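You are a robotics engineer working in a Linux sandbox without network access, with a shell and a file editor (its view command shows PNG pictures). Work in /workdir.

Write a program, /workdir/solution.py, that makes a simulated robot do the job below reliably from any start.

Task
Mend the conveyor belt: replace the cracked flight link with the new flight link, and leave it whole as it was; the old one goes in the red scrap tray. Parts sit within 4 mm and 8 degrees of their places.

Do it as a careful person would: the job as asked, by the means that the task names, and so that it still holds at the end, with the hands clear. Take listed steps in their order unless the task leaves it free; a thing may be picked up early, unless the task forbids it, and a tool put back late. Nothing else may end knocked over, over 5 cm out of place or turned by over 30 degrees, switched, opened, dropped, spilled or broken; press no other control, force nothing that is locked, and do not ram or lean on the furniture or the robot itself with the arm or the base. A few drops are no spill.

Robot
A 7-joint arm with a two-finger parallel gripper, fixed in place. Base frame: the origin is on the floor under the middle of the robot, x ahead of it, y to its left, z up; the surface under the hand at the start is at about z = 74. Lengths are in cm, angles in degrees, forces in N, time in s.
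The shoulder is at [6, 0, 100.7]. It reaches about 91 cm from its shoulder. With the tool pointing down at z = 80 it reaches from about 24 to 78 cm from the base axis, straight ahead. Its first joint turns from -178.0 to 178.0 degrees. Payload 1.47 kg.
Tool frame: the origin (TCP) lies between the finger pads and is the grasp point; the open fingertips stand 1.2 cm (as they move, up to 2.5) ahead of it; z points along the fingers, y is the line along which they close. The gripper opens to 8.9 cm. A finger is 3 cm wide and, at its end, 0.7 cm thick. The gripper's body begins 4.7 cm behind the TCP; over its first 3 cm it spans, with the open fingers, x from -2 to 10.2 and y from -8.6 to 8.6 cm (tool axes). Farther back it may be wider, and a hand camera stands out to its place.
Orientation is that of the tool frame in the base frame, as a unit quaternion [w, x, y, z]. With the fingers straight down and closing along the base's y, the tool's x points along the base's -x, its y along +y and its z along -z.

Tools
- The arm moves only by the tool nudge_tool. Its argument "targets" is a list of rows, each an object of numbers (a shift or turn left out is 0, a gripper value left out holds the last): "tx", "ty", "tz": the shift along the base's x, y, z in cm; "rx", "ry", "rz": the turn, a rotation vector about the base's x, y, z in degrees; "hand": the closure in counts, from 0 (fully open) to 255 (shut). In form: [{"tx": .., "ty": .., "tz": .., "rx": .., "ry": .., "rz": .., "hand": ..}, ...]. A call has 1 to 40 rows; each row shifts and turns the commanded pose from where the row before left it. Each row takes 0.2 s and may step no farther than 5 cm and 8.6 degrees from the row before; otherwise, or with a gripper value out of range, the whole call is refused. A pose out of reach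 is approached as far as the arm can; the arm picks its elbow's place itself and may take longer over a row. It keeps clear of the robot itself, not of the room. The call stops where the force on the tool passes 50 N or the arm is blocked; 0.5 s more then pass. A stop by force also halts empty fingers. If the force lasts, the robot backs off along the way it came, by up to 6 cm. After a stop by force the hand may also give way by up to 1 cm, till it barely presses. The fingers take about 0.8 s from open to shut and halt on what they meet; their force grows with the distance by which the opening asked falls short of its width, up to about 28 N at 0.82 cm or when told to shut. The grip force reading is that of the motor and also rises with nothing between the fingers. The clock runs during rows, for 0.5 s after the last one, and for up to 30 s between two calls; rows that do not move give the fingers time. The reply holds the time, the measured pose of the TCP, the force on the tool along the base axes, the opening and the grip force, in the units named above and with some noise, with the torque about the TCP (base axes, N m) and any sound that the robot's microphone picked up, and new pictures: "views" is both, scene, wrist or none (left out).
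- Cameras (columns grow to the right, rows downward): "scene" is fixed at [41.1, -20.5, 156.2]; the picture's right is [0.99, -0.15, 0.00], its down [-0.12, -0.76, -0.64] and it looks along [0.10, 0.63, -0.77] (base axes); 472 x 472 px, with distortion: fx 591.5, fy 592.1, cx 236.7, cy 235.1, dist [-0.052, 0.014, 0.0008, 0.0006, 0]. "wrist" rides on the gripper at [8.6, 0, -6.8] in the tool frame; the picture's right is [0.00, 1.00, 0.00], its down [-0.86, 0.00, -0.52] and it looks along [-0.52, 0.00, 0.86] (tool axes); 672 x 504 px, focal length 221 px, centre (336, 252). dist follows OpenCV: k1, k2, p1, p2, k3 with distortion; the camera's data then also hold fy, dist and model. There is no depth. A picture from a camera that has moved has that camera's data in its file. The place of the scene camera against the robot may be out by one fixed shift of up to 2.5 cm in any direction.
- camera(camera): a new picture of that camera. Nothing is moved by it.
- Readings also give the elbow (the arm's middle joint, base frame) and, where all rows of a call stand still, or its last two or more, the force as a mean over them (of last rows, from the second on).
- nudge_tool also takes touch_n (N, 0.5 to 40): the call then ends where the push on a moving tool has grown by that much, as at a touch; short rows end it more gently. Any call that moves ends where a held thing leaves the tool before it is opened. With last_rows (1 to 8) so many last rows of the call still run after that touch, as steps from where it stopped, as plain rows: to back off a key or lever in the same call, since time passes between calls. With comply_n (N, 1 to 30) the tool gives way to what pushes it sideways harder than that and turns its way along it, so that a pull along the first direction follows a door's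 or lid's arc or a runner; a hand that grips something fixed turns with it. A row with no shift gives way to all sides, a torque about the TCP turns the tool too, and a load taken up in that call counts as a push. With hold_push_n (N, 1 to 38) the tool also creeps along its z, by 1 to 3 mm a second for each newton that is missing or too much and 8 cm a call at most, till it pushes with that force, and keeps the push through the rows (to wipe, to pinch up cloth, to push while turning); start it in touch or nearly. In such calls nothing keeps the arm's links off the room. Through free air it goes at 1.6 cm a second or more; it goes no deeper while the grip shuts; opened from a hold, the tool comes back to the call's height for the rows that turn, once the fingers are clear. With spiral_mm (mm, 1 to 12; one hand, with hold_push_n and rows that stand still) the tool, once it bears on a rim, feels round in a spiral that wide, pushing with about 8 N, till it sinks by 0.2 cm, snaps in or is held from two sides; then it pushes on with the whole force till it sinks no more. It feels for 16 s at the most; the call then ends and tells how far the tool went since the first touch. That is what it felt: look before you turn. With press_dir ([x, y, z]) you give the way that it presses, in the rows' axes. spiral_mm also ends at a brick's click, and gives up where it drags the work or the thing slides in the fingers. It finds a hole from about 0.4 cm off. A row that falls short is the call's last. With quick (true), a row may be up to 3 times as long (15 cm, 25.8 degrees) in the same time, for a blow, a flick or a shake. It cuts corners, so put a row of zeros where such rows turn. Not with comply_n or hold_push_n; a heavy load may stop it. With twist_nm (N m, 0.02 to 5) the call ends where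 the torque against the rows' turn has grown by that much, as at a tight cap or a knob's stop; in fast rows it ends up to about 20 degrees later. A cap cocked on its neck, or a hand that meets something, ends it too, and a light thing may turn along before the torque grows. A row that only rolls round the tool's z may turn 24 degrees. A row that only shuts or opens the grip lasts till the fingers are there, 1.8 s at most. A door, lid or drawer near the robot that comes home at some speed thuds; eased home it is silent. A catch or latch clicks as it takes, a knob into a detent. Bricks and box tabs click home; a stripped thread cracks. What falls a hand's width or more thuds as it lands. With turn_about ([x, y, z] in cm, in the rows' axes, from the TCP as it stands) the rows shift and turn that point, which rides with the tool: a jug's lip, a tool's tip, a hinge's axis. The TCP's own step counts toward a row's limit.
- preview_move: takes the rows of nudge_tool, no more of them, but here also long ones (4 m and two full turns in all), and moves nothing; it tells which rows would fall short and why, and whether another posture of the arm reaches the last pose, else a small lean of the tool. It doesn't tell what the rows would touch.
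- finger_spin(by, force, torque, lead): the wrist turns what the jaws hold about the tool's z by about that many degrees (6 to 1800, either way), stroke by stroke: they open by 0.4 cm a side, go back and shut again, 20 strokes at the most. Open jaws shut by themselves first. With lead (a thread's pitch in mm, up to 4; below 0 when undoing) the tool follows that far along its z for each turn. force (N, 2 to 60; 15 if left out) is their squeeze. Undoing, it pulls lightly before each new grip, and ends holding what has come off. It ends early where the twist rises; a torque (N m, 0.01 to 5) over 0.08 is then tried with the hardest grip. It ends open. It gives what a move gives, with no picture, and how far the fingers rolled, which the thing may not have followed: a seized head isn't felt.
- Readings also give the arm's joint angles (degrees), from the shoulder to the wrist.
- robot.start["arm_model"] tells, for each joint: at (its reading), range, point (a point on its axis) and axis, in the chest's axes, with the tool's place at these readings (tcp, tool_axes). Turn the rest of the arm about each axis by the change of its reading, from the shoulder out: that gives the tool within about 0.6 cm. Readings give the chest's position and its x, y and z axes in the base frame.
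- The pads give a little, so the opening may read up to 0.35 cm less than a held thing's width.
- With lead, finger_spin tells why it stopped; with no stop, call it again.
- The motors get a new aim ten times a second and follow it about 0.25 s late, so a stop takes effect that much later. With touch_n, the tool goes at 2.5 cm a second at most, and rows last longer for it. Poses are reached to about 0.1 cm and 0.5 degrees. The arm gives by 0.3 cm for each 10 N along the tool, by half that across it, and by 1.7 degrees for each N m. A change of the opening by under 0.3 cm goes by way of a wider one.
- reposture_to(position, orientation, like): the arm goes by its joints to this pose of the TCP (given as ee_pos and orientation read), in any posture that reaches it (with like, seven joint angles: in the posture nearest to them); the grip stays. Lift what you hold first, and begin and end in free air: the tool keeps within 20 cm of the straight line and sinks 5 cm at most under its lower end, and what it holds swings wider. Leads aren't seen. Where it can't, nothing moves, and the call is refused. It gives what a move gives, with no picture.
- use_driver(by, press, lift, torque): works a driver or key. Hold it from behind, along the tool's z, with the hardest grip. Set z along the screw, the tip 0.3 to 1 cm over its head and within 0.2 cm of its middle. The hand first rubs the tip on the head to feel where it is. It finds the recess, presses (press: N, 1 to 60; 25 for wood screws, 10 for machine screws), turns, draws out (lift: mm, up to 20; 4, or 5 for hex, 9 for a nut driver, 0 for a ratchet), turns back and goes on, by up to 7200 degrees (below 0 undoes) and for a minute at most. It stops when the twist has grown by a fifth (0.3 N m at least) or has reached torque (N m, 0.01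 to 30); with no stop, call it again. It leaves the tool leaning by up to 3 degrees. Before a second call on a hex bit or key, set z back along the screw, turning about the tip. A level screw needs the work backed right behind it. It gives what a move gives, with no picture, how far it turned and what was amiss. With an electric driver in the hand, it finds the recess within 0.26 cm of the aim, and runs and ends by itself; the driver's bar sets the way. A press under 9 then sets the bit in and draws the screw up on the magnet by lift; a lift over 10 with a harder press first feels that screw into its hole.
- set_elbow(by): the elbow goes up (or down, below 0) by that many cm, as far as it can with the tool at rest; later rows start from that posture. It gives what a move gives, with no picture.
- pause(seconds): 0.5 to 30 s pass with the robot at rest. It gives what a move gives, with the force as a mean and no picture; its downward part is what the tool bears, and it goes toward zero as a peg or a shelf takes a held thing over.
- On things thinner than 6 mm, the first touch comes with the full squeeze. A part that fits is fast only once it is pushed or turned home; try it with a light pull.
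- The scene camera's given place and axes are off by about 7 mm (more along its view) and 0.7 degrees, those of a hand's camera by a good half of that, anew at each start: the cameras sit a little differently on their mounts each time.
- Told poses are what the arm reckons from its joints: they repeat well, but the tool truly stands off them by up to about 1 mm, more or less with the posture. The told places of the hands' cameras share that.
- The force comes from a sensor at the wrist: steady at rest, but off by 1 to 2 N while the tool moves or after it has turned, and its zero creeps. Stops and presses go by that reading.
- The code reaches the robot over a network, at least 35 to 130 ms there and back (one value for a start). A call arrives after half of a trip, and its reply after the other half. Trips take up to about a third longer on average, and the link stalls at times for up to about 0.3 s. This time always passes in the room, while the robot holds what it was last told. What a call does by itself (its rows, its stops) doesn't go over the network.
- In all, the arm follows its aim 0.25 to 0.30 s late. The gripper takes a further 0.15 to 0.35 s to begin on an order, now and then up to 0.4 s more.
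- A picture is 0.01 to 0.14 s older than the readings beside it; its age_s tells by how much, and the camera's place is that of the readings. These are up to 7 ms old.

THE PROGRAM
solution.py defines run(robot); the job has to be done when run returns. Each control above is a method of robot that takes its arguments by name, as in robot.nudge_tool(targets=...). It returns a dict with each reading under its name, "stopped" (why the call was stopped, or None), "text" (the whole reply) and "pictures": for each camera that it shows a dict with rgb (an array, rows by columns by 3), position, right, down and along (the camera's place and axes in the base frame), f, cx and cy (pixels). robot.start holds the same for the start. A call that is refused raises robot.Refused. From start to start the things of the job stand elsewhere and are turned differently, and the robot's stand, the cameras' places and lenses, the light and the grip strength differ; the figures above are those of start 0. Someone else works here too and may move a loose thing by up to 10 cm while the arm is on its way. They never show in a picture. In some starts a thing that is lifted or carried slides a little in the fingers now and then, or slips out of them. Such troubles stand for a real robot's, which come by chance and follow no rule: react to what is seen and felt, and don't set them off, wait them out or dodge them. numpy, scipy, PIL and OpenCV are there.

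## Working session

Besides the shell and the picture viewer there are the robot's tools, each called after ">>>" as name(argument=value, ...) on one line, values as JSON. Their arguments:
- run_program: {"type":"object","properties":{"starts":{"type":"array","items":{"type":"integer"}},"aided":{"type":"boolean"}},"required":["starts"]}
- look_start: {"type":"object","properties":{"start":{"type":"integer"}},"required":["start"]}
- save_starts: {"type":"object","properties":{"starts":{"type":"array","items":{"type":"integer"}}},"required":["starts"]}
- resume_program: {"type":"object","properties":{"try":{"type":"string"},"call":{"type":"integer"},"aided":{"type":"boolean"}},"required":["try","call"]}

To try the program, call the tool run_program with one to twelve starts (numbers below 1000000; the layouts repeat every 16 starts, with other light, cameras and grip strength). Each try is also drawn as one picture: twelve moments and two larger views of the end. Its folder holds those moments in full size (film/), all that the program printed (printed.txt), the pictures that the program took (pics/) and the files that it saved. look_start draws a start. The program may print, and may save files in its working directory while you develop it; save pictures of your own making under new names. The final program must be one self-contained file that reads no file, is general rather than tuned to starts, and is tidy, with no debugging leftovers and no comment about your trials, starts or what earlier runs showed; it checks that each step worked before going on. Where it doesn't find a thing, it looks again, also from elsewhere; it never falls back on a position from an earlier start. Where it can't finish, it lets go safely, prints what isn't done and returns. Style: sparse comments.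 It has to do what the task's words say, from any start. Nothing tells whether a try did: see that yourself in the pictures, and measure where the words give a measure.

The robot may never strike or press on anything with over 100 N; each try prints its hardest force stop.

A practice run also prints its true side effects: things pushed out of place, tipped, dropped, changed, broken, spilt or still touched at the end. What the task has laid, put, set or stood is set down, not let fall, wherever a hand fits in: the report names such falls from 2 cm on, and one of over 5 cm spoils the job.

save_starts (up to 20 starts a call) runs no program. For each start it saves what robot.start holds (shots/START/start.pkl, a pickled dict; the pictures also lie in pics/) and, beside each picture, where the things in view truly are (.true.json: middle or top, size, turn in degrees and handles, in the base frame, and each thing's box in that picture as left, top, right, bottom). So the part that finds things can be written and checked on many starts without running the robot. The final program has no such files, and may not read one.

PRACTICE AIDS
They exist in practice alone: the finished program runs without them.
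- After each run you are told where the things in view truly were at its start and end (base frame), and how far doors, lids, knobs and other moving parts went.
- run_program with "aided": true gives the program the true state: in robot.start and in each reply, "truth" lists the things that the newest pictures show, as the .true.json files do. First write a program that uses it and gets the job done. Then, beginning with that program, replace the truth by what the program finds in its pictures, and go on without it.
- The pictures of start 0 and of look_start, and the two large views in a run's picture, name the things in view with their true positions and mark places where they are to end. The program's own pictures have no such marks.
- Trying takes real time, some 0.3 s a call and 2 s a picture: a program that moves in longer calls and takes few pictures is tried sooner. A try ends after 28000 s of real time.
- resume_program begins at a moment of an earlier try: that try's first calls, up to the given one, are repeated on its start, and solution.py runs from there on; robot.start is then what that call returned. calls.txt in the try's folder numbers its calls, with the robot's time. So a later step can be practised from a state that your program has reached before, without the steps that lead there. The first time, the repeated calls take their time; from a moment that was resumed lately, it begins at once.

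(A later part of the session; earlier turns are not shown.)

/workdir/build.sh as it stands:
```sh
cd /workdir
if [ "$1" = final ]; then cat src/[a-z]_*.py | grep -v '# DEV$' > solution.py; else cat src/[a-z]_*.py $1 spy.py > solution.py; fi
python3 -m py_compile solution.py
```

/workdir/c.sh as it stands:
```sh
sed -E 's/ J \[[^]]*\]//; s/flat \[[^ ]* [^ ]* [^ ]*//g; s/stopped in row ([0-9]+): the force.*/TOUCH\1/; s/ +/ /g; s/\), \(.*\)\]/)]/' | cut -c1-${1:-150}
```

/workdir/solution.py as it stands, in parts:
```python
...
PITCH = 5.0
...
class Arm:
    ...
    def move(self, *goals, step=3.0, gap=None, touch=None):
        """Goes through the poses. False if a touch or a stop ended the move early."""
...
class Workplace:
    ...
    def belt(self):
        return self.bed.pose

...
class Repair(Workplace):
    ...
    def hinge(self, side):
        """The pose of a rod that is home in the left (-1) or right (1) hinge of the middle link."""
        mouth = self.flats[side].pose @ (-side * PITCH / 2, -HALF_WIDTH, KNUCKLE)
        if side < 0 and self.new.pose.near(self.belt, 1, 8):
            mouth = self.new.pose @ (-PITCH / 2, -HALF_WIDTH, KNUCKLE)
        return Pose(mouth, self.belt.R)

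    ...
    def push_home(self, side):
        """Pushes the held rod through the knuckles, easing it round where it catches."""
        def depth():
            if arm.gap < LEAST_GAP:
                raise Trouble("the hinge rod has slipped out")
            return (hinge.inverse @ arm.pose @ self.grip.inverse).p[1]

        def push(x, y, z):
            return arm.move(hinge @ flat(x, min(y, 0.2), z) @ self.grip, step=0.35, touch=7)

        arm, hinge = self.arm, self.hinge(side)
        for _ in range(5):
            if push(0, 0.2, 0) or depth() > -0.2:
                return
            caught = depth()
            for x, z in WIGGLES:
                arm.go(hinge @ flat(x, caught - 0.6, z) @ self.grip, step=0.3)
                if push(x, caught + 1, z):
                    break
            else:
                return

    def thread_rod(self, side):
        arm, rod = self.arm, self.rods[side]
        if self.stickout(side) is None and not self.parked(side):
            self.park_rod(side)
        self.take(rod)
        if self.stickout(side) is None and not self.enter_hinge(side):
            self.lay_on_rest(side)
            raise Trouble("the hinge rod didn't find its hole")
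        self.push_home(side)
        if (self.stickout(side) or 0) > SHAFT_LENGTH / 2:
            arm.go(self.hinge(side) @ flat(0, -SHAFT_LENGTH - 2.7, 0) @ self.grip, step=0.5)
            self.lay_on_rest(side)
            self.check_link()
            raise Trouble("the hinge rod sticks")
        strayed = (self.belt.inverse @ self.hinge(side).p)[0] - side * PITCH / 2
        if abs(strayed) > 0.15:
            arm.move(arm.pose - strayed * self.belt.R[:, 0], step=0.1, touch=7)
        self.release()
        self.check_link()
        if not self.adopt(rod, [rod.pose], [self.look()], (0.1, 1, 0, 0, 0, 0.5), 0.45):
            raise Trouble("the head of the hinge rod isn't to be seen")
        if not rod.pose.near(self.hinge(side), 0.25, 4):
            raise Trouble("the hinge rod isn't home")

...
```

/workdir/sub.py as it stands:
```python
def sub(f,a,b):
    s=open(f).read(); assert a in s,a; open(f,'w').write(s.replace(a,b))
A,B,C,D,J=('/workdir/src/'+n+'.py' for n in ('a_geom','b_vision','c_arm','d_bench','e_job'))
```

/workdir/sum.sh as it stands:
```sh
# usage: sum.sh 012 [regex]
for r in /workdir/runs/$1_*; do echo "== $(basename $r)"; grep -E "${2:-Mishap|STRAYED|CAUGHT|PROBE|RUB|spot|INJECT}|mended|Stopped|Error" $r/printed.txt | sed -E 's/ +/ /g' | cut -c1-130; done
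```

>>> run_program(starts=[44,45,46,47,48,49,50,51,52,53,54,55])

```text
start 44: the program ran to its end; ended at 252 s after 116 calls; force stops 0; side effects: none; picture: runs/021_start44/film.png
truly, at the start (base frame, cm): flat belt link middle [39.6, 53.8, 77.9], turned -45.0 degrees; flat belt link middle [43.1, 50.2, 77.9], turned -45.0 degrees; flat belt link middle [50.2, 43.2, 77.9], turned -45.0 degrees; flat belt link middle [53.7, 39.6, 77.9], turned -45.0 degrees; new flight link middle [18.5, 62.6, 76.7], turned 132.0 degrees; white hinge rod middle [40.6, 51.2, 77.8], turned -45.0 degrees; white hinge rod middle [44.1, 47.7, 77.8], turned -45.0 degrees; white hinge rod middle [47.7, 44.2, 77.8], turned -45.0 degrees; white hinge rod middle [51.2, 40.6, 77.8], turned -45.0 degrees; cracked flight link middle [46.7, 46.7, 79.7], turned -45.0 degrees; scrap tray top [63.6, 22.7, 74.4], turned -45.0 degrees; rod rest middle [23.3, 47.4, 75.1], turned -45.0 degrees
truly, at the end (base frame, cm): flat belt link middle [39.6, 53.8, 77.9], turned -45.0 degrees; flat belt link middle [43.1, 50.3, 77.9], turned -45.0 degrees; flat belt link middle [50.2, 43.2, 77.9], turned -45.0 degrees; flat belt link middle [53.7, 39.6, 77.9], turned -45.0 degrees; new flight link middle [46.6, 46.8, 79.7], turned -45.0 degrees; white hinge rod middle [40.6, 51.3, 77.8], turned -45.0 degrees; white hinge rod middle [44.1, 47.8, 77.8], turned -45.0 degrees; white hinge rod middle [47.6, 44.2, 77.8], turned -45.0 degrees; white hinge rod middle [51.2, 40.6, 77.8], turned -45.0 degrees; cracked flight link middle [62.7, 22.7, 77.1], turned -44.0 degrees; scrap tray top [63.6, 22.7, 74.4], turned -45.0 degrees; rod rest middle [23.3, 47.4, 75.1], turned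 -45.0 degrees; belt leaflet middle [72.6, 57.4, 87.3], turned -46.0 degrees; red scrap tray middle [63.6, 22.7, 76.0], turned -45.0 degrees
The belt is mended.

start 45: the program ran to its end; ended at 231 s after 116 calls; force stops 0; side effects: none; picture: runs/021_start45/film.png
truly, at the start (base frame, cm): flat belt link middle [39.6, 39.6, 77.9], turned -45.0 degrees; flat belt link middle [43.1, 36.1, 77.9], turned -45.0 degrees; flat belt link middle [50.2, 29.0, 77.9], turned -45.0 degrees; flat belt link middle [53.7, 25.5, 77.9], turned -45.0 degrees; new flight link middle [24.4, 55.5, 76.7], turned 34.0 degrees; white hinge rod middle [40.6, 37.1, 77.8], turned -45.0 degrees; white hinge rod middle [44.1, 33.5, 77.8], turned -45.0 degrees; white hinge rod middle [47.7, 30.0, 77.8], turned -45.0 degrees; white hinge rod middle [51.2, 26.5, 77.8], turned -45.0 degrees; cracked flight link middle [46.7, 32.5, 79.7], turned -45.0 degrees; scrap tray top [63.6, 8.5, 74.4], turned -45.0 degrees; rod rest middle [23.3, 33.2, 75.1], turned -45.0 degrees
truly, at the end (base frame, cm): flat belt link middle [39.5, 39.7, 77.9], turned -45.0 degrees; flat belt link middle [43.0, 36.2, 77.9], turned -45.0 degrees; flat belt link middle [50.1, 29.2, 77.9], turned -45.0 degrees; flat belt link middle [53.7, 25.5, 77.9], turned -45.0 degrees; new flight link middle [46.6, 32.7, 79.7], turned -45.0 degrees; white hinge rod middle [40.5, 37.2, 77.8], turned -45.0 degrees; white hinge rod middle [44.0, 33.8, 77.8], turned -45.0 degrees; white hinge rod middle [47.6, 30.2, 77.8], turned -45.0 degrees; white hinge rod middle [51.1, 26.6, 77.9], turned -45.0 degrees; cracked flight link middle [62.7, 8.6, 77.1], turned -45.0 degrees; scrap tray top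 [63.6, 8.5, 74.4], turned -45.0 degrees; rod rest middle [23.3, 33.3, 75.1], turned -45.0 degrees; red scrap tray middle [63.6, 8.5, 76.0], turned -45.0 degrees; belt leaflet middle [70.7, 51.4, 87.3], turned -57.0 degrees
The belt is mended.

start 46: the program ran to its end; ended at 220 s after 114 calls; force stops 0; side effects: none; picture: runs/021_start46/film.png
truly, at the start (base frame, cm): flat belt link middle [39.6, 39.6, 77.9], turned -45.0 degrees; flat belt link middle [43.1, 36.1, 77.9], turned -45.0 degrees; flat belt link middle [50.2, 29.0, 77.9], turned -45.0 degrees; flat belt link middle [53.7, 25.5, 77.9], turned -45.0 degrees; new flight link middle [19.3, 60.6, 76.7], turned -93.0 degrees; white hinge rod middle [40.6, 37.1, 77.8], turned -45.0 degrees; white hinge rod middle [44.1, 33.5, 77.8], turned -45.0 degrees; white hinge rod middle [47.7, 30.0, 77.8], turned -45.0 degrees; white hinge rod middle [51.2, 26.5, 77.8], turned -45.0 degrees; cracked flight link middle [46.7, 32.5, 79.7], turned -45.0 degrees; scrap tray top [63.6, 8.5, 74.4], turned -45.0 degrees; red scrap tray middle [63.6, 8.5, 76.0], turned -45.0 degrees
truly, at the end (base frame, cm): flat belt link middle [39.6, 39.6, 77.9], turned -46.0 degrees; flat belt link middle [43.2, 36.1, 77.9], turned -46.0 degrees; flat belt link middle [50.3, 28.9, 77.9], turned -45.0 degrees; flat belt link middle [53.8, 25.4, 77.9], turned -45.0 degrees; new flight link middle [46.7, 32.5, 79.7], turned -46.0 degrees; white hinge rod middle [40.6, 37.1, 77.8], turned -46.0 degrees; white hinge rod middle [44.2, 33.6, 77.8], turned -46.0 degrees; white hinge rod middle [47.8, 30.0, 77.8], turned -45.0 degrees; white hinge rod middle [51.3, 26.4, 77.8], turned -45.0 degrees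; cracked flight link middle [62.7, 8.6, 77.1], turned -45.0 degrees; scrap tray top [63.6, 8.5, 74.4], turned -45.0 degrees; rod rest middle [23.3, 33.2, 75.1], turned -45.0 degrees; belt leaflet middle [66.1, 49.7, 87.3], turned -65.0 degrees; red scrap tray middle [63.6, 8.5, 76.0], turned -45.0 degrees
The belt is mended.

start 47: the program ran to its end; ended at 213 s after 108 calls; force stops 0; side effects: none; picture: runs/021_start47/film.png
truly, at the start (base frame, cm): flat belt link middle [43.1, 36.1, 77.9], turned -45.0 degrees; flat belt link middle [46.7, 32.5, 77.9], turned -45.0 degrees; flat belt link middle [53.7, 25.5, 77.9], turned -45.0 degrees; flat belt link middle [57.3, 21.9, 77.9], turned -45.0 degrees; new flight link middle [39.2, 57.2, 76.7], turned -53.0 degrees; white hinge rod middle [44.1, 33.5, 77.8], turned -45.0 degrees; white hinge rod middle [47.7, 30.0, 77.8], turned -45.0 degrees; white hinge rod middle [51.2, 26.5, 77.8], turned -45.0 degrees; white hinge rod middle [54.7, 22.9, 77.8], turned -45.0 degrees; cracked flight link middle [50.2, 29.0, 79.7], turned -45.0 degrees; scrap tray top [67.2, 5.0, 74.4], turned -45.0 degrees; rod rest middle [26.9, 29.7, 75.1], turned -45.0 degrees; belt leaflet middle [75.1, 49.3, 87.3], turned -33.0 degrees
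truly, at the end (base frame, cm): flat belt link middle [43.1, 36.1, 77.9], turned -45.0 degrees; flat belt link middle [46.6, 32.6, 77.9], turned -45.0 degrees; flat belt link middle [53.7, 25.6, 77.9], turned -45.0 degrees; flat belt link middle [57.3, 21.9, 77.9], turned -45.0 degrees; new flight link middle [50.1, 29.1, 79.7], turned -45.0 degrees; white hinge rod middle [44.1, 33.6, 77.8], turned -45.0 degrees; white hinge rod middle [47.7, 30.2, 77.8], turned -45.0 degrees; white hinge rod middle [51.2, 26.6, 77.8], turned -45.0 degrees; white hinge rod middle [54.7, 23.0, 77.8], turned -45.0 degrees; cracked flight link middle [66.3, 5.1, 77.1], turned -45.0 degrees; scrap tray top [67.2, 5.0, 74.4], turned -45.0 degrees; rod rest middle [26.9, 29.7, 75.1], turned -45.0 degrees; red scrap tray middle [67.2, 5.0, 76.0], turned -45.0 degrees; belt leaflet middle [75.1, 49.3, 87.3], turned -33.0 degrees
The belt is mended.

start 48: the program ran to its end; ended at 215 s after 108 calls; force stops 0; side effects: none; picture: runs/021_start48/film.png
truly, at the start (base frame, cm): flat belt link middle [43.1, 50.2, 77.9], turned -45.0 degrees; flat belt link middle [46.7, 46.7, 77.9], turned -45.0 degrees; flat belt link middle [53.7, 39.6, 77.9], turned -45.0 degrees; flat belt link middle [57.3, 36.1, 77.9], turned -45.0 degrees; new flight link middle [27.2, 66.7, 76.7], turned -89.0 degrees; white hinge rod middle [44.1, 47.7, 77.8], turned -45.0 degrees; white hinge rod middle [47.7, 44.2, 77.8], turned -45.0 degrees; white hinge rod middle [51.2, 40.6, 77.8], turned -45.0 degrees; white hinge rod middle [54.7, 37.1, 77.8], turned -45.0 degrees; cracked flight link middle [50.2, 43.2, 79.7], turned -45.0 degrees; scrap tray top [67.2, 19.1, 74.4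], turned -45.0 degrees; rod rest middle [26.9, 43.9, 75.1], turned -45.0 degrees
truly, at the end (base frame, cm): flat belt link middle [43.1, 50.2, 77.9], turned -45.0 degrees; flat belt link middle [46.7, 46.7, 77.9], turned -45.0 degrees; flat belt link middle [53.8, 39.6, 77.9], turned -45.0 degrees; flat belt link middle [57.3, 36.1, 77.9], turned -45.0 degrees; new flight link middle [50.3, 43.1, 79.7], turned -45.0 degrees; white hinge rod middle [44.2, 47.7, 77.8], turned -45.0 degrees; white hinge rod middle [47.8, 44.2, 77.8], turned -45.0 degrees; white hinge rod middle [51.3, 40.6, 77.8], turned -45.0 degrees; white hinge rod middle [54.7, 37.1, 77.8], turned -45.0 degrees; cracked flight link middle [66.3, 19.2, 77.1], turned -45.0 degrees; scrap tray top [67.2, 19.1, 74.4], turned -45.0 degrees; belt leaflet middle [65.9, 55.5, 87.3], turned -47.0 degrees; rod rest middle [26.9, 43.9, 75.1], turned -45.0 degrees; red scrap tray middle [67.2, 19.1, 76.0], turned -45.0 degrees
The belt is mended.

start 49: the program ran to its end; ended at 218 s after 108 calls; force stops 0; side effects: none; picture: runs/021_start49/film.png
truly, at the start (base frame, cm): flat belt link middle [43.1, 36.1, 77.9], turned -45.0 degrees; flat belt link middle [46.7, 32.5, 77.9], turned -45.0 degrees; flat belt link middle [53.7, 25.5, 77.9], turned -45.0 degrees; flat belt link middle [57.3, 21.9, 77.9], turned -45.0 degrees; new flight link middle [35.2, 60.7, 76.7], turned 122.0 degrees; white hinge rod middle [44.1, 33.5, 77.8], turned -45.0 degrees; white hinge rod middle [47.7, 30.0, 77.8], turned -45.0 degrees; white hinge rod middle [51.2, 26.5, 77.8], turned -45.0 degrees; white hinge rod middle [54.7, 22.9, 77.8], turned -45.0 degrees; cracked flight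 link middle [50.2, 29.0, 79.7], turned -45.0 degrees; scrap tray top [67.2, 5.0, 74.4], turned -45.0 degrees; rod rest middle [26.9, 29.7, 75.1], turned -45.0 degrees; belt leaflet middle [70.6, 43.8, 87.3], turned -55.0 degrees
truly, at the end (base frame, cm): flat belt link middle [43.2, 36.0, 77.9], turned -45.0 degrees; flat belt link middle [46.8, 32.5, 77.9], turned -45.0 degrees; flat belt link middle [53.8, 25.4, 77.9], turned -46.0 degrees; flat belt link middle [57.3, 21.9, 77.9], turned -45.0 degrees; new flight link middle [50.3, 28.9, 79.7], turned -45.0 degrees; white hinge rod middle [44.2, 33.5, 77.8], turned -45.0 degrees; white hinge rod middle [47.7, 29.9, 77.8], turned -45.0 degrees; white hinge rod middle [51.3, 26.5, 77.8], turned -46.0 degrees; white hinge rod middle [54.8, 22.9, 77.8], turned -45.0 degrees; cracked flight link middle [66.3, 5.1, 77.1], turned -45.0 degrees; scrap tray top [67.2, 5.0, 74.4], turned -45.0 degrees; rod rest middle [26.9, 29.7, 75.1], turned -45.0 degrees; belt leaflet middle [70.6, 43.8, 87.3], turned -55.0 degrees; red scrap tray middle [67.2, 5.0, 76.0], turned -45.0 degrees
The belt is mended.

start 50: the program ran to its end; ended at 225 s after 119 calls; force stops 0; side effects: none; picture: runs/021_start50/film.png
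truly, at the start (base frame, cm): flat belt link middle [43.1, 50.2, 77.9], turned -45.0 degrees; flat belt link middle [46.7, 46.7, 77.9], turned -45.0 degrees; flat belt link middle [53.7, 39.6, 77.9], turned -45.0 degrees; flat belt link middle [57.3, 36.1, 77.9], turned -45.0 degrees; new flight link middle [35.9, 64.5, 76.7], turned 11.0 degrees; white hinge rod middle [44.1, 47.7, 77.8], turned -45.0 degrees; white hinge rod middle [47.7, 44.1, 77.8], turned -45.0 degrees; white hinge rod middle [51.2, 40.6, 77.8], turned -45.0 degrees; white hinge rod middle [54.7, 37.1, 77.8], turned -45.0 degrees; cracked flight link middle [50.2, 43.1, 79.7], turned -45.0 degrees; scrap tray top [67.2, 19.1, 74.4], turned -45.0 degrees; rod rest middle [26.9, 43.8, 75.1], turned -45.0 degrees; red scrap tray middle [67.2, 19.1, 76.0], turned -45.0 degrees
truly, at the end (base frame, cm): flat belt link middle [43.1, 50.2, 77.9], turned -45.0 degrees; flat belt link middle [46.7, 46.7, 77.9], turned -45.0 degrees; flat belt link middle [53.8, 39.6, 77.9], turned -45.0 degrees; flat belt link middle [57.3, 36.1, 77.9], turned -45.0 degrees; new flight link middle [50.2, 43.2, 79.7], turned -46.0 degrees; white hinge rod middle [44.2, 47.7, 77.8], turned -45.0 degrees; white hinge rod middle [47.7, 44.2, 77.8], turned -46.0 degrees; white hinge rod middle [51.2, 40.7, 77.8], turned -45.0 degrees; white hinge rod middle [54.7, 37.1, 77.8], turned -45.0 degrees; cracked flight link middle [66.2, 19.2, 77.1], turned -45.0 degrees; scrap tray top [67.2, 19.1, 74.4], turned -45.0 degrees; rod rest middle [26.9, 43.8, 75.1], turned -45.0 degrees; red scrap tray middle [67.2, 19.1, 76.0], turned -45.0 degrees; belt leaflet middle [73.7, 63.4, 87.3], turned -32.0 degrees
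The belt is mended.

start 51: the program ran to its end; ended at 269 s after 127 calls; force stops 0; side effects: none; picture: runs/021_start51/film.png
truly, at the start (base frame, cm): flat belt link middle [50.2, 50.2, 77.9], turned -45.0 degrees; flat belt link middle [53.7, 46.7, 77.9], turned -45.0 degrees; flat belt link middle [60.8, 39.6, 77.9], turned -45.0 degrees; flat belt link middle [64.3, 36.1, 77.9], turned -45.0 degrees; new flight link middle [40.5, 67.8, 76.7], turned -171.0 degrees; white hinge rod middle [51.2, 47.7, 77.8], turned -45.0 degrees; white hinge rod middle [54.7, 44.2, 77.8], turned -45.0 degrees; white hinge rod middle [58.3, 40.6, 77.8], turned -45.0 degrees; white hinge rod middle [61.8, 37.1, 77.8], turned -45.0 degrees; cracked flight link middle [57.3, 43.2, 79.7], turned -45.0 degrees; scrap tray top [74.2, 19.1, 74.4], turned -45.0 degrees; rod rest middle [33.9, 43.9, 75.1], turned -45.0 degrees
truly, at the end (base frame, cm): flat belt link middle [50.2, 50.2, 77.9], turned -45.0 degrees; flat belt link middle [53.7, 46.8, 77.9], turned -45.0 degrees; flat belt link middle [60.8, 39.7, 77.9], turned -45.0 degrees; flat belt link middle [64.3, 36.1, 77.9], turned -45.0 degrees; new flight link middle [57.2, 43.3, 79.7], turned -45.0 degrees; white hinge rod middle [51.2, 47.8, 77.8], turned -45.0 degrees; white hinge rod middle [54.7, 44.3, 77.8], turned -45.0 degrees; white hinge rod middle [58.2, 40.8, 77.8], turned -45.0 degrees; white hinge rod middle [61.8, 37.1, 77.8], turned -45.0 degrees; cracked flight link middle [73.3, 19.2, 77.1], turned -45.0 degrees; scrap tray top [74.2, 19.1, 74.4], turned -45.0 degrees; rod rest middle [33.9, 43.9, 75.1], turned -45.0 degrees; red scrap tray middle [74.2, 19.1, 76.0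], turned -45.0 degrees; belt leaflet middle [84.8, 60.3, 87.3], turned -57.0 degrees
The belt is mended.

start 52: the program ran to its end; ended at 213 s after 109 calls; force stops 0; side effects: none; picture: runs/021_start52/film.png
truly, at the start (base frame, cm): flat belt link middle [43.1, 57.3, 77.9], turned -45.0 degrees; flat belt link middle [46.6, 53.8, 77.9], turned -45.0 degrees; flat belt link middle [53.7, 46.7, 77.9], turned -45.0 degrees; flat belt link middle [57.3, 43.2, 77.9], turned -45.0 degrees; new flight link middle [39.2, 75.4, 76.7], turned 81.0 degrees; white hinge rod middle [44.1, 54.8, 77.8], turned -45.0 degrees; white hinge rod middle [47.7, 51.2, 77.8], turned -45.0 degrees; white hinge rod middle [51.2, 47.7, 77.8], turned -45.0 degrees; white hinge rod middle [54.7, 44.2, 77.8], turned -45.0 degrees; cracked flight link middle [50.2, 50.2, 79.7], turned -45.0 degrees; scrap tray top [67.2, 26.2, 74.4], turned -45.0 degrees; rod rest middle [26.8, 50.9, 75.1], turned -45.0 degrees
truly, at the end (base frame, cm): flat belt link middle [43.1, 57.3, 77.9], turned -45.0 degrees; flat belt link middle [46.8, 53.7, 77.9], turned -45.0 degrees; flat belt link middle [53.8, 46.7, 77.9], turned -45.0 degrees; flat belt link middle [57.3, 43.2, 77.9], turned -45.0 degrees; new flight link middle [50.3, 50.2, 79.7], turned -45.0 degrees; white hinge rod middle [44.2, 54.7, 77.9], turned -45.0 degrees; white hinge rod middle [47.8, 51.2, 77.8], turned -45.0 degrees; white hinge rod middle [51.3, 47.7, 77.8], turned -45.0 degrees; white hinge rod middle [54.7, 44.1, 77.8], turned -45.0 degrees; cracked flight link middle [66.3, 26.3, 77.1], turned -45.0 degrees; scrap tray top [67.2, 26.2, 74.4], turned -45.0 degrees; rod rest middle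 [26.9, 50.9, 75.1], turned -45.0 degrees; belt leaflet middle [76.6, 58.5, 87.3], turned -49.0 degrees; red scrap tray middle [67.2, 26.2, 76.0], turned -45.0 degrees
The belt is mended.

start 53: the program ran to its end; ended at 201 s after 108 calls; force stops 0; side effects: none; picture: runs/021_start53/film.png
truly, at the start (base frame, cm): flat belt link middle [39.6, 53.8, 77.9], turned -45.0 degrees; flat belt link middle [43.1, 50.2, 77.9], turned -45.0 degrees; flat belt link middle [50.2, 43.2, 77.9], turned -45.0 degrees; flat belt link middle [53.7, 39.6, 77.9], turned -45.0 degrees; new flight link middle [27.3, 65.2, 76.7], turned 0.0 degrees; white hinge rod middle [40.6, 51.2, 77.8], turned -45.0 degrees; white hinge rod middle [44.1, 47.7, 77.8], turned -45.0 degrees; white hinge rod middle [47.7, 44.2, 77.8], turned -45.0 degrees; white hinge rod middle [51.2, 40.6, 77.8], turned -45.0 degrees; cracked flight link middle [46.7, 46.7, 79.7], turned -45.0 degrees; scrap tray top [63.6, 22.7, 74.4], turned -45.0 degrees; rod rest middle [23.3, 47.4, 75.1], turned -45.0 degrees
truly, at the end (base frame, cm): flat belt link middle [39.6, 53.8, 77.9], turned -45.0 degrees; flat belt link middle [43.2, 50.2, 77.9], turned -45.0 degrees; flat belt link middle [50.2, 43.2, 77.9], turned -45.0 degrees; flat belt link middle [53.7, 39.6, 77.9], turned -45.0 degrees; new flight link middle [46.7, 46.7, 79.7], turned -45.0 degrees; white hinge rod middle [40.6, 51.2, 77.8], turned -45.0 degrees; white hinge rod middle [44.2, 47.7, 77.8], turned -45.0 degrees; white hinge rod middle [47.7, 44.2, 77.8], turned -45.0 degrees; white hinge rod middle [51.2, 40.6, 77.8], turned -45.0 degrees; cracked flight link middle [62.7, 22.8, 77.1], turned -45.0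 degrees; scrap tray top [63.6, 22.7, 74.4], turned -45.0 degrees; rod rest middle [23.3, 47.4, 75.1], turned -45.0 degrees; belt leaflet middle [72.5, 59.2, 87.3], turned -61.0 degrees; red scrap tray middle [63.6, 22.7, 76.0], turned -45.0 degrees
The belt is mended.

start 54: the program ran to its end; ended at 209 s after 108 calls; force stops 0; side effects: none; picture: runs/021_start54/film.png
truly, at the start (base frame, cm): flat belt link middle [32.5, 46.7, 77.9], turned -45.0 degrees; flat belt link middle [36.0, 43.1, 77.9], turned -45.0 degrees; flat belt link middle [43.1, 36.1, 77.9], turned -45.0 degrees; flat belt link middle [46.7, 32.5, 77.9], turned -45.0 degrees; new flight link middle [14.2, 59.4, 76.7], turned -174.0 degrees; white hinge rod middle [33.5, 44.2, 77.8], turned -45.0 degrees; white hinge rod middle [37.1, 40.6, 77.8], turned -45.0 degrees; white hinge rod middle [40.6, 37.1, 77.8], turned -45.0 degrees; white hinge rod middle [44.1, 33.5, 77.8], turned -45.0 degrees; cracked flight link middle [39.6, 39.6, 79.7], turned -45.0 degrees; scrap tray top [56.6, 15.6, 74.4], turned -45.0 degrees; red scrap tray middle [56.6, 15.6, 76.0], turned -45.0 degrees
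truly, at the end (base frame, cm): flat belt link middle [32.5, 46.7, 77.9], turned -45.0 degrees; flat belt link middle [36.1, 43.1, 77.9], turned -45.0 degrees; flat belt link middle [43.2, 36.1, 77.9], turned -45.0 degrees; flat belt link middle [46.7, 32.5, 77.9], turned -45.0 degrees; new flight link middle [39.6, 39.6, 79.7], turned -45.0 degrees; white hinge rod middle [33.5, 44.2, 77.8], turned -45.0 degrees; white hinge rod middle [37.2, 40.6, 77.8], turned -45.0 degrees; white hinge rod middle [40.6, 37.1, 77.8], turned -45.0 degrees; white hinge rod middle [44.1, 33.5, 77.8], turned -45.0 degrees; cracked flight link middle [55.7, 15.7, 77.1], turned -45.0 degrees; scrap tray top [56.6, 15.6, 74.4], turned -45.0 degrees; rod rest middle [16.2, 40.3, 75.1], turned -45.0 degrees; belt leaflet middle [49.6, 61.3, 87.3], turned -33.0 degrees; red scrap tray middle [56.6, 15.6, 76.0], turned -45.0 degrees
The belt is mended.

start 55: the program ran to its end; ended at 208 s after 108 calls; force stops 0; side effects: none; picture: runs/021_start55/film.png
truly, at the start (base frame, cm): flat belt link middle [36.0, 57.3, 77.9], turned -45.0 degrees; flat belt link middle [39.6, 53.8, 77.9], turned -45.0 degrees; flat belt link middle [46.7, 46.7, 77.9], turned -45.0 degrees; flat belt link middle [50.2, 43.2, 77.9], turned -45.0 degrees; new flight link middle [27.8, 72.4, 76.7], turned -91.0 degrees; white hinge rod middle [37.0, 54.8, 77.8], turned -45.0 degrees; white hinge rod middle [40.6, 51.2, 77.8], turned -45.0 degrees; white hinge rod middle [44.1, 47.7, 77.8], turned -45.0 degrees; white hinge rod middle [47.7, 44.2, 77.8], turned -45.0 degrees; cracked flight link middle [43.1, 50.2, 79.7], turned -45.0 degrees; scrap tray top [60.1, 26.2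, 74.4], turned -45.0 degrees; rod rest middle [19.8, 50.9, 75.1], turned -45.0 degrees
truly, at the end (base frame, cm): flat belt link middle [36.0, 57.3, 77.9], turned -45.0 degrees; flat belt link middle [39.6, 53.8, 77.9], turned -45.0 degrees; flat belt link middle [46.8, 46.6, 77.9], turned -45.0 degrees; flat belt link middle [50.2, 43.1, 77.9], turned -45.0 degrees; new flight link middle [43.1, 50.3, 79.7], turned -45.0 degrees; white hinge rod middle [37.1, 54.8, 77.8], turned -45.0 degrees; white hinge rod middle [40.6, 51.3, 77.8], turned -45.0 degrees; white hinge rod middle [44.2, 47.7, 77.9], turned -45.0 degrees; white hinge rod middle [47.7, 44.1, 77.8], turned -45.0 degrees; cracked flight link middle [59.2, 26.3, 77.1], turned -45.0 degrees; scrap tray top [60.1, 26.2, 74.4], turned -45.0 degrees; rod rest middle [19.8, 50.9, 75.1], turned -45.0 degrees; red scrap tray middle [60.1, 26.2, 76.0], turned -45.0 degrees; belt leaflet middle [69.1, 68.1, 87.3], turned -31.0 degrees
The belt is mended.
```

```bash
cd /workdir && ./sum.sh 021
```

```text
== 021_start44
The belt is mended.
== 021_start45
The belt is mended.
== 021_start46
The belt is mended.
== 021_start47
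The belt is mended.
== 021_start48
The belt is mended.
== 021_start49
The belt is mended.
== 021_start50
The belt is mended.
== 021_start51
The belt is mended.
== 021_start52
The belt is mended.
== 021_start53
The belt is mended.
== 021_start54
The belt is mended.
== 021_start55
The belt is mended.
```

```bash
cd /workdir && cp solution.py solution_021.py; for s in 38 41; do grep -E '^(belt|links|HOME|PECK)' runs/020_start$s/printed.txt | ./c.sh 150; done; ./build.sh
```

```text
belt [ 0.03 55.9 77. ] [-0. -0. -0.08] [ 0.49 -0. 0.61] [ 0.15 0.11 -0.14]
links 0.91 [-9.99 -0.01 -0.04] [-5.04 -0.04 -0.33] [ 4.98 -0.03 -0.2 ] [10.02 -0. -0.02]
PECK [-0.03 -0. 0. ] [ 0.1 0.13 -0.05]
links 0.87 [-10.02 -0.02 -0.04] [-5.07 -0.04 -0.13] [ 4.95 -0.04 -0.1 ] [10. -0.01 -0.06] [-0.11 -0.06 0.34]
links 0.89 [-10.03 0. -0.03] [-5.07 -0.02 -0.15] [ 4.95 0.06 -0.24] [10.03 0.02 -0.06] [-0.09 -0.01 0.03]
HOME -0.0
links 0.85 [-9.98 -0. -0.03] [-5.07 0.04 -0.26] [ 4.95 0.06 -0.19] [10.03 0.01 -0.07] [-0.09 0.05 -0.9 ]
HOME -0.0
belt [ 9.96 60.96 77.01] [-0. -0. -0.02] [ 0.37 -0.06 0.43] [-0.62 0.16 0.22]
links 0.95 [-10. 0.02 -0.08] [-5. -0. -0.12] [ 5.05 0.03 -0.14] [10.05 0.02 -0.05]
PECK [0.03 0.06 0.9 ] [0.21 0.14 0.19]
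links 0.92 [-10.01 0.01 -0.02] [-5.01 -0. -0.11] [5.08 0.03 0.36] [10.03 0.02 0.02] [0.11 0.05 0.48]
links 0.88 [-10. 0.01 -0.07] [-5.01 -0.01 -0.13] [ 5.08 0.06 -0.54] [10.07 0.02 -0.06] [ 0.11 0.06 -0.03]
HOME -7.105427357601002e-15
links 0.91 [-9.95 0.01 0.35] [-4.94 0.06 0.22] [5.13 0.07 0.05] [10.06 0.02 -0.06] [ 0.06 0.07 -0.41]
HOME 7.105427357601002e-15
```

>>> run_program(starts=[45], aided=true)

```text
start 45: the program ran to its end; ended at 205 s after 108 calls; force stops 0; side effects: none; picture: runs/022_start45/film.png
truly, at the start (base frame, cm): flat belt link middle [39.6, 39.6, 77.9], turned -45.0 degrees; flat belt link middle [43.1, 36.1, 77.9], turned -45.0 degrees; flat belt link middle [50.2, 29.0, 77.9], turned -45.0 degrees; flat belt link middle [53.7, 25.5, 77.9], turned -45.0 degrees; new flight link middle [24.4, 55.5, 76.7], turned 34.0 degrees; white hinge rod middle [40.6, 37.1, 77.8], turned -45.0 degrees; white hinge rod middle [44.1, 33.5, 77.8], turned -45.0 degrees; white hinge rod middle [47.7, 30.0, 77.8], turned -45.0 degrees; white hinge rod middle [51.2, 26.5, 77.8], turned -45.0 degrees; cracked flight link middle [46.7, 32.5, 79.7], turned -45.0 degrees; scrap tray top [63.6, 8.5, 74.4], turned -45.0 degrees; rod rest middle [23.3, 33.2, 75.1], turned -45.0 degrees
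truly, at the end (base frame, cm): flat belt link middle [39.6, 39.6, 77.9], turned -45.0 degrees; flat belt link middle [43.1, 36.1, 77.9], turned -45.0 degrees; flat belt link middle [50.2, 29.1, 77.9], turned -45.0 degrees; flat belt link middle [53.7, 25.5, 77.9], turned -45.0 degrees; new flight link middle [46.7, 32.6, 79.7], turned -45.0 degrees; white hinge rod middle [40.6, 37.1, 77.8], turned -45.0 degrees; white hinge rod middle [44.2, 33.6, 77.8], turned -45.0 degrees; white hinge rod middle [47.7, 30.1, 77.8], turned -45.0 degrees; white hinge rod middle [51.2, 26.5, 77.8], turned -45.0 degrees; cracked flight link middle [62.8, 8.6, 77.1], turned -45.0 degrees; scrap tray top [63.6, 8.5, 74.4], turned -45.0 degrees; rod rest middle [23.3, 33.3, 75.1], turned -45.0 degrees; red scrap tray middle [63.6, 8.5, 76.0], turned -45.0 degrees; belt leaflet middle [70.7, 51.4, 87.3], turned -57.0 degrees
```

```bash
cd /workdir && cp solution_021.py solution.py; grep -E '^(belt|links|HOME|PECK|STEP|STRAY|CAUGHT|RUB)|pic.*(flat|white|new)' runs/022_start45/printed.txt | sed -E 's/ +/ /g; s/, 77\.[89]//g; s/t0//g' | cut -c1-260; sed -n '/STEP push the right/,$p' runs/022_start45/printed.txt | grep -E ' t[0-9]|held' | ./c.sh 90
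```

```text
STEP find the belt and its parts
belt [10.01 56.09 77.09] [ 0. 0. -0.17] [ 0.15 0.17 -0. ] [-0.36 0.14 0.18]
STEP draw the left hinge rod
 #23 pic 10 wrist flat [5.02, 55.93]y0 white[-9.12, 40.09, 78.6]y0t90 white[12.45, 54.87]y0t90
 #28 pic 12 wrist white[-8.98, 40.09, 75.9]y0t90 rod r[-7.07, 40.02, 75.1]y0
STEP draw the right hinge rod
 #36 pic 14 wrist flat [14.92, 55.93]y0 white[-4.95, 40.02, 78.6]y0t90 crack[9.97, 55.93, 79.7]y0
 #41 pic 16 wrist white[-4.88, 40.09, 75.9]y0t90
STEP put the cracked link in the scrap tray
 #48 pic 18 wrist white[17.39, 54.87]y0t90 crack[9.9, 55.86, 82.5]y-1
STEP set the new link in the belt
links 0.96 [-9.99 0.01 -0.01] [-5.03 -0.01 -0.47] [ 4.97 -0.04 0.24] [10.01 0.01 -0.12]
 #65 pic 24 wrist new f[-21.99, 56.5, 79.5]y79
 #67 pic 25 wrist new f[9.83, 55.93, 83.9]y0
PECK [-0.01 0.06 -0.01] [-0.05 0.13 -0.04]
 #73 pic 26 wrist new f[9.9, 56.0, 79.7]y1
links 0.94 [-10. 0.02 -0.02] [-5.08 0. -0.15] [ 4.94 -0.02 0.27] [ 9.98 0.02 -0.11] [-0.08 -0.02 0.63]
STEP push the right hinge rod home
 #80 pic 28 wrist white[12.37, 40.23, 80.0]y0t90
 #82 pic 29 wrist white[12.37, 41.65]y0t89
 #89 pic 30 wrist flat [14.92, 56.07]y0 new f[9.97, 56.07, 79.7]y0 white[12.45, 55.01]y0t90
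links 0.93 [-10. 0.02 0.03] [-5.06 0. -0.06] [4.98 0.07 0.01] [10.02 0.02 -0.12] [-0.03 0.06 0.46]
HOME -0.0
STEP push the left hinge rod home
 #97 pic 33 wrist white[7.35, 40.31, 79.9]y0t90
 #99 pic 34 wrist white[7.42, 41.79]y0t90
 #106 pic 35 wrist white[7.5, 55.01]y0t90
links 0.95 [-10. 0.03 -0.01] [-5.02 0.07 0.25] [ 4.95 0.08 -0.01] [ 9.98 0.04 -0.12] [-0.02 0.08 0.17]
HOME -7.105427357601002e-15
 #74 t138.0 [-4.81, 33.53, 82.9] F [0.1, 0.1, 0.2] g 2.44 
 #76 t139.2 [-4.97, 33.55, 81.86] F [-0.0, 0.1, 0.1] g 2.44 
 #77 t141.8 [-4.86, 33.55, 77.79] F [0.2, 0.2, 0.0] g 2.44 
 #78 t143.7 [-4.86, 33.55, 77.8] F [0.1, 0.1, 0.1] g 1.27 
 #79 t146.5 [12.42, 33.64, 81.87] F [-0.1, -0.1, 0.0] g 1.27 
held [ 0.03 -1.71 1.86] [3.15 0. 0.03]
 #81 t152.3 [12.38, 35.08, 79.8] F [-0.1, -0.2, 0.0] g 1.27 
held [-0.01 -1.77 1.8 ] [3.75 0. 0.22]
 #83 t154.1 [12.42, 35.63, 79.9] F [0.2, -0.2, 0.0] g 1.27 
 #84 t156.6 [12.4, 37.67, 79.81] F [-0.4, -0.4, 1.5] g 1.27 
 #85 t163.6 [12.49, 48.34, 79.82] F [0.4, 0.1, 0.0] g 1.27 
 #86 t165.3 [12.42, 48.41, 79.8] F [0.1, 0.1, 0.1] g 2.44 
 #87 t166.7 [12.47, 48.42, 83.82] F [0.1, 0.1, 0.3] g 2.44 
 #88 t168.9 [9.98, 52.07, 86.1] F [0.1, 0.1, -0.1] g 8.88 
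 #91 t172.9 [-9.07, 33.41, 82.79] F [0.1, 0.5, 0.3] g 2.4 
 #93 t174.1 [-9.08, 33.47, 81.89] F [0.4, 0.1, 0.3] g 2.4 
 #94 t176.7 [-9.0, 33.47, 77.85] F [-0.2, -0.1, 0.1] g 2.4 
 #95 t178.7 [-9.01, 33.47, 77.86] F [-0.2, -0.1, 0.3] g 1.27 
 #96 t181.4 [7.44, 33.7, 81.84] F [-0.2, -0.1, -0.2] g 1.27 
held [ 0.01 -1.58 2.14] [ 1.8 -0. -0.19]
 #98 t187.2 [7.5, 35.2, 79.87] F [-0.4, 0.1, -0.2] g 1.27 
held [ 0.03 -1.62 2.08] [1.58 0. 0.02]
 #100 t189.0 [7.47, 35.67, 79.84] F [-0.3, -0.0, -0.3] g 1.27 
 #101 t191.2 [7.53, 37.79, 79.84] F [0.1, -0.1, 0.2] g 1.27 
 #102 t198.2 [7.51, 48.39, 79.81] F [0.0, -2.5, 0.5] g 1.27 
 #103 t200.0 [7.5, 48.54, 79.83] F [0.0, -0.1, -0.2] g 2.44 
 #104 t201.3 [7.52, 48.55, 83.84] F [0.1, 0.2, 0.0] g 2.44 
 #105 t203.5 [9.98, 52.09, 86.07] F [0.1, 0.1, -0.2] g 8.88 
 #108 t205.2 [10.0, 52.06, 94.1] F [-0.2, 0.1, -0.1] g 8.88 
```

```bash
cd /workdir && python3 - <<'EOF'
from sub import *
sub(J,'''        strayed = (self.belt.inverse @ self.hinge(side).p)[0] - side * PITCH / 2
        if abs(strayed) > 0.15:
            print('STRAYED', strayed)  # DEV
            arm.move(arm.pose - strayed * self.belt.R[:, 0], step=0.1, touch=7)
''','')
sub(J,'''        arm, hinge = self.arm, self.hinge(side)
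        for _ in range(5):
            if push(0, 0.2, 0) or''','''        arm, hinge = self.arm, self.hinge(side)
        # On its way in, the rod draws links that have strayed back to their places.
        strayed = (self.belt.inverse @ hinge.p)[0] - side * PITCH / 2
        print('STRAYED', round(strayed, 2))  # DEV
        for _ in range(5):
            if push(-strayed, 0.2, 0) or''')
EOF
cat cfg.py; echo 'CFG=(.35,2,11,(0,9))' > cfg.py; ./build.sh cfg.py
```

```text
CFG=(0.45,3,2,(0,9))
```

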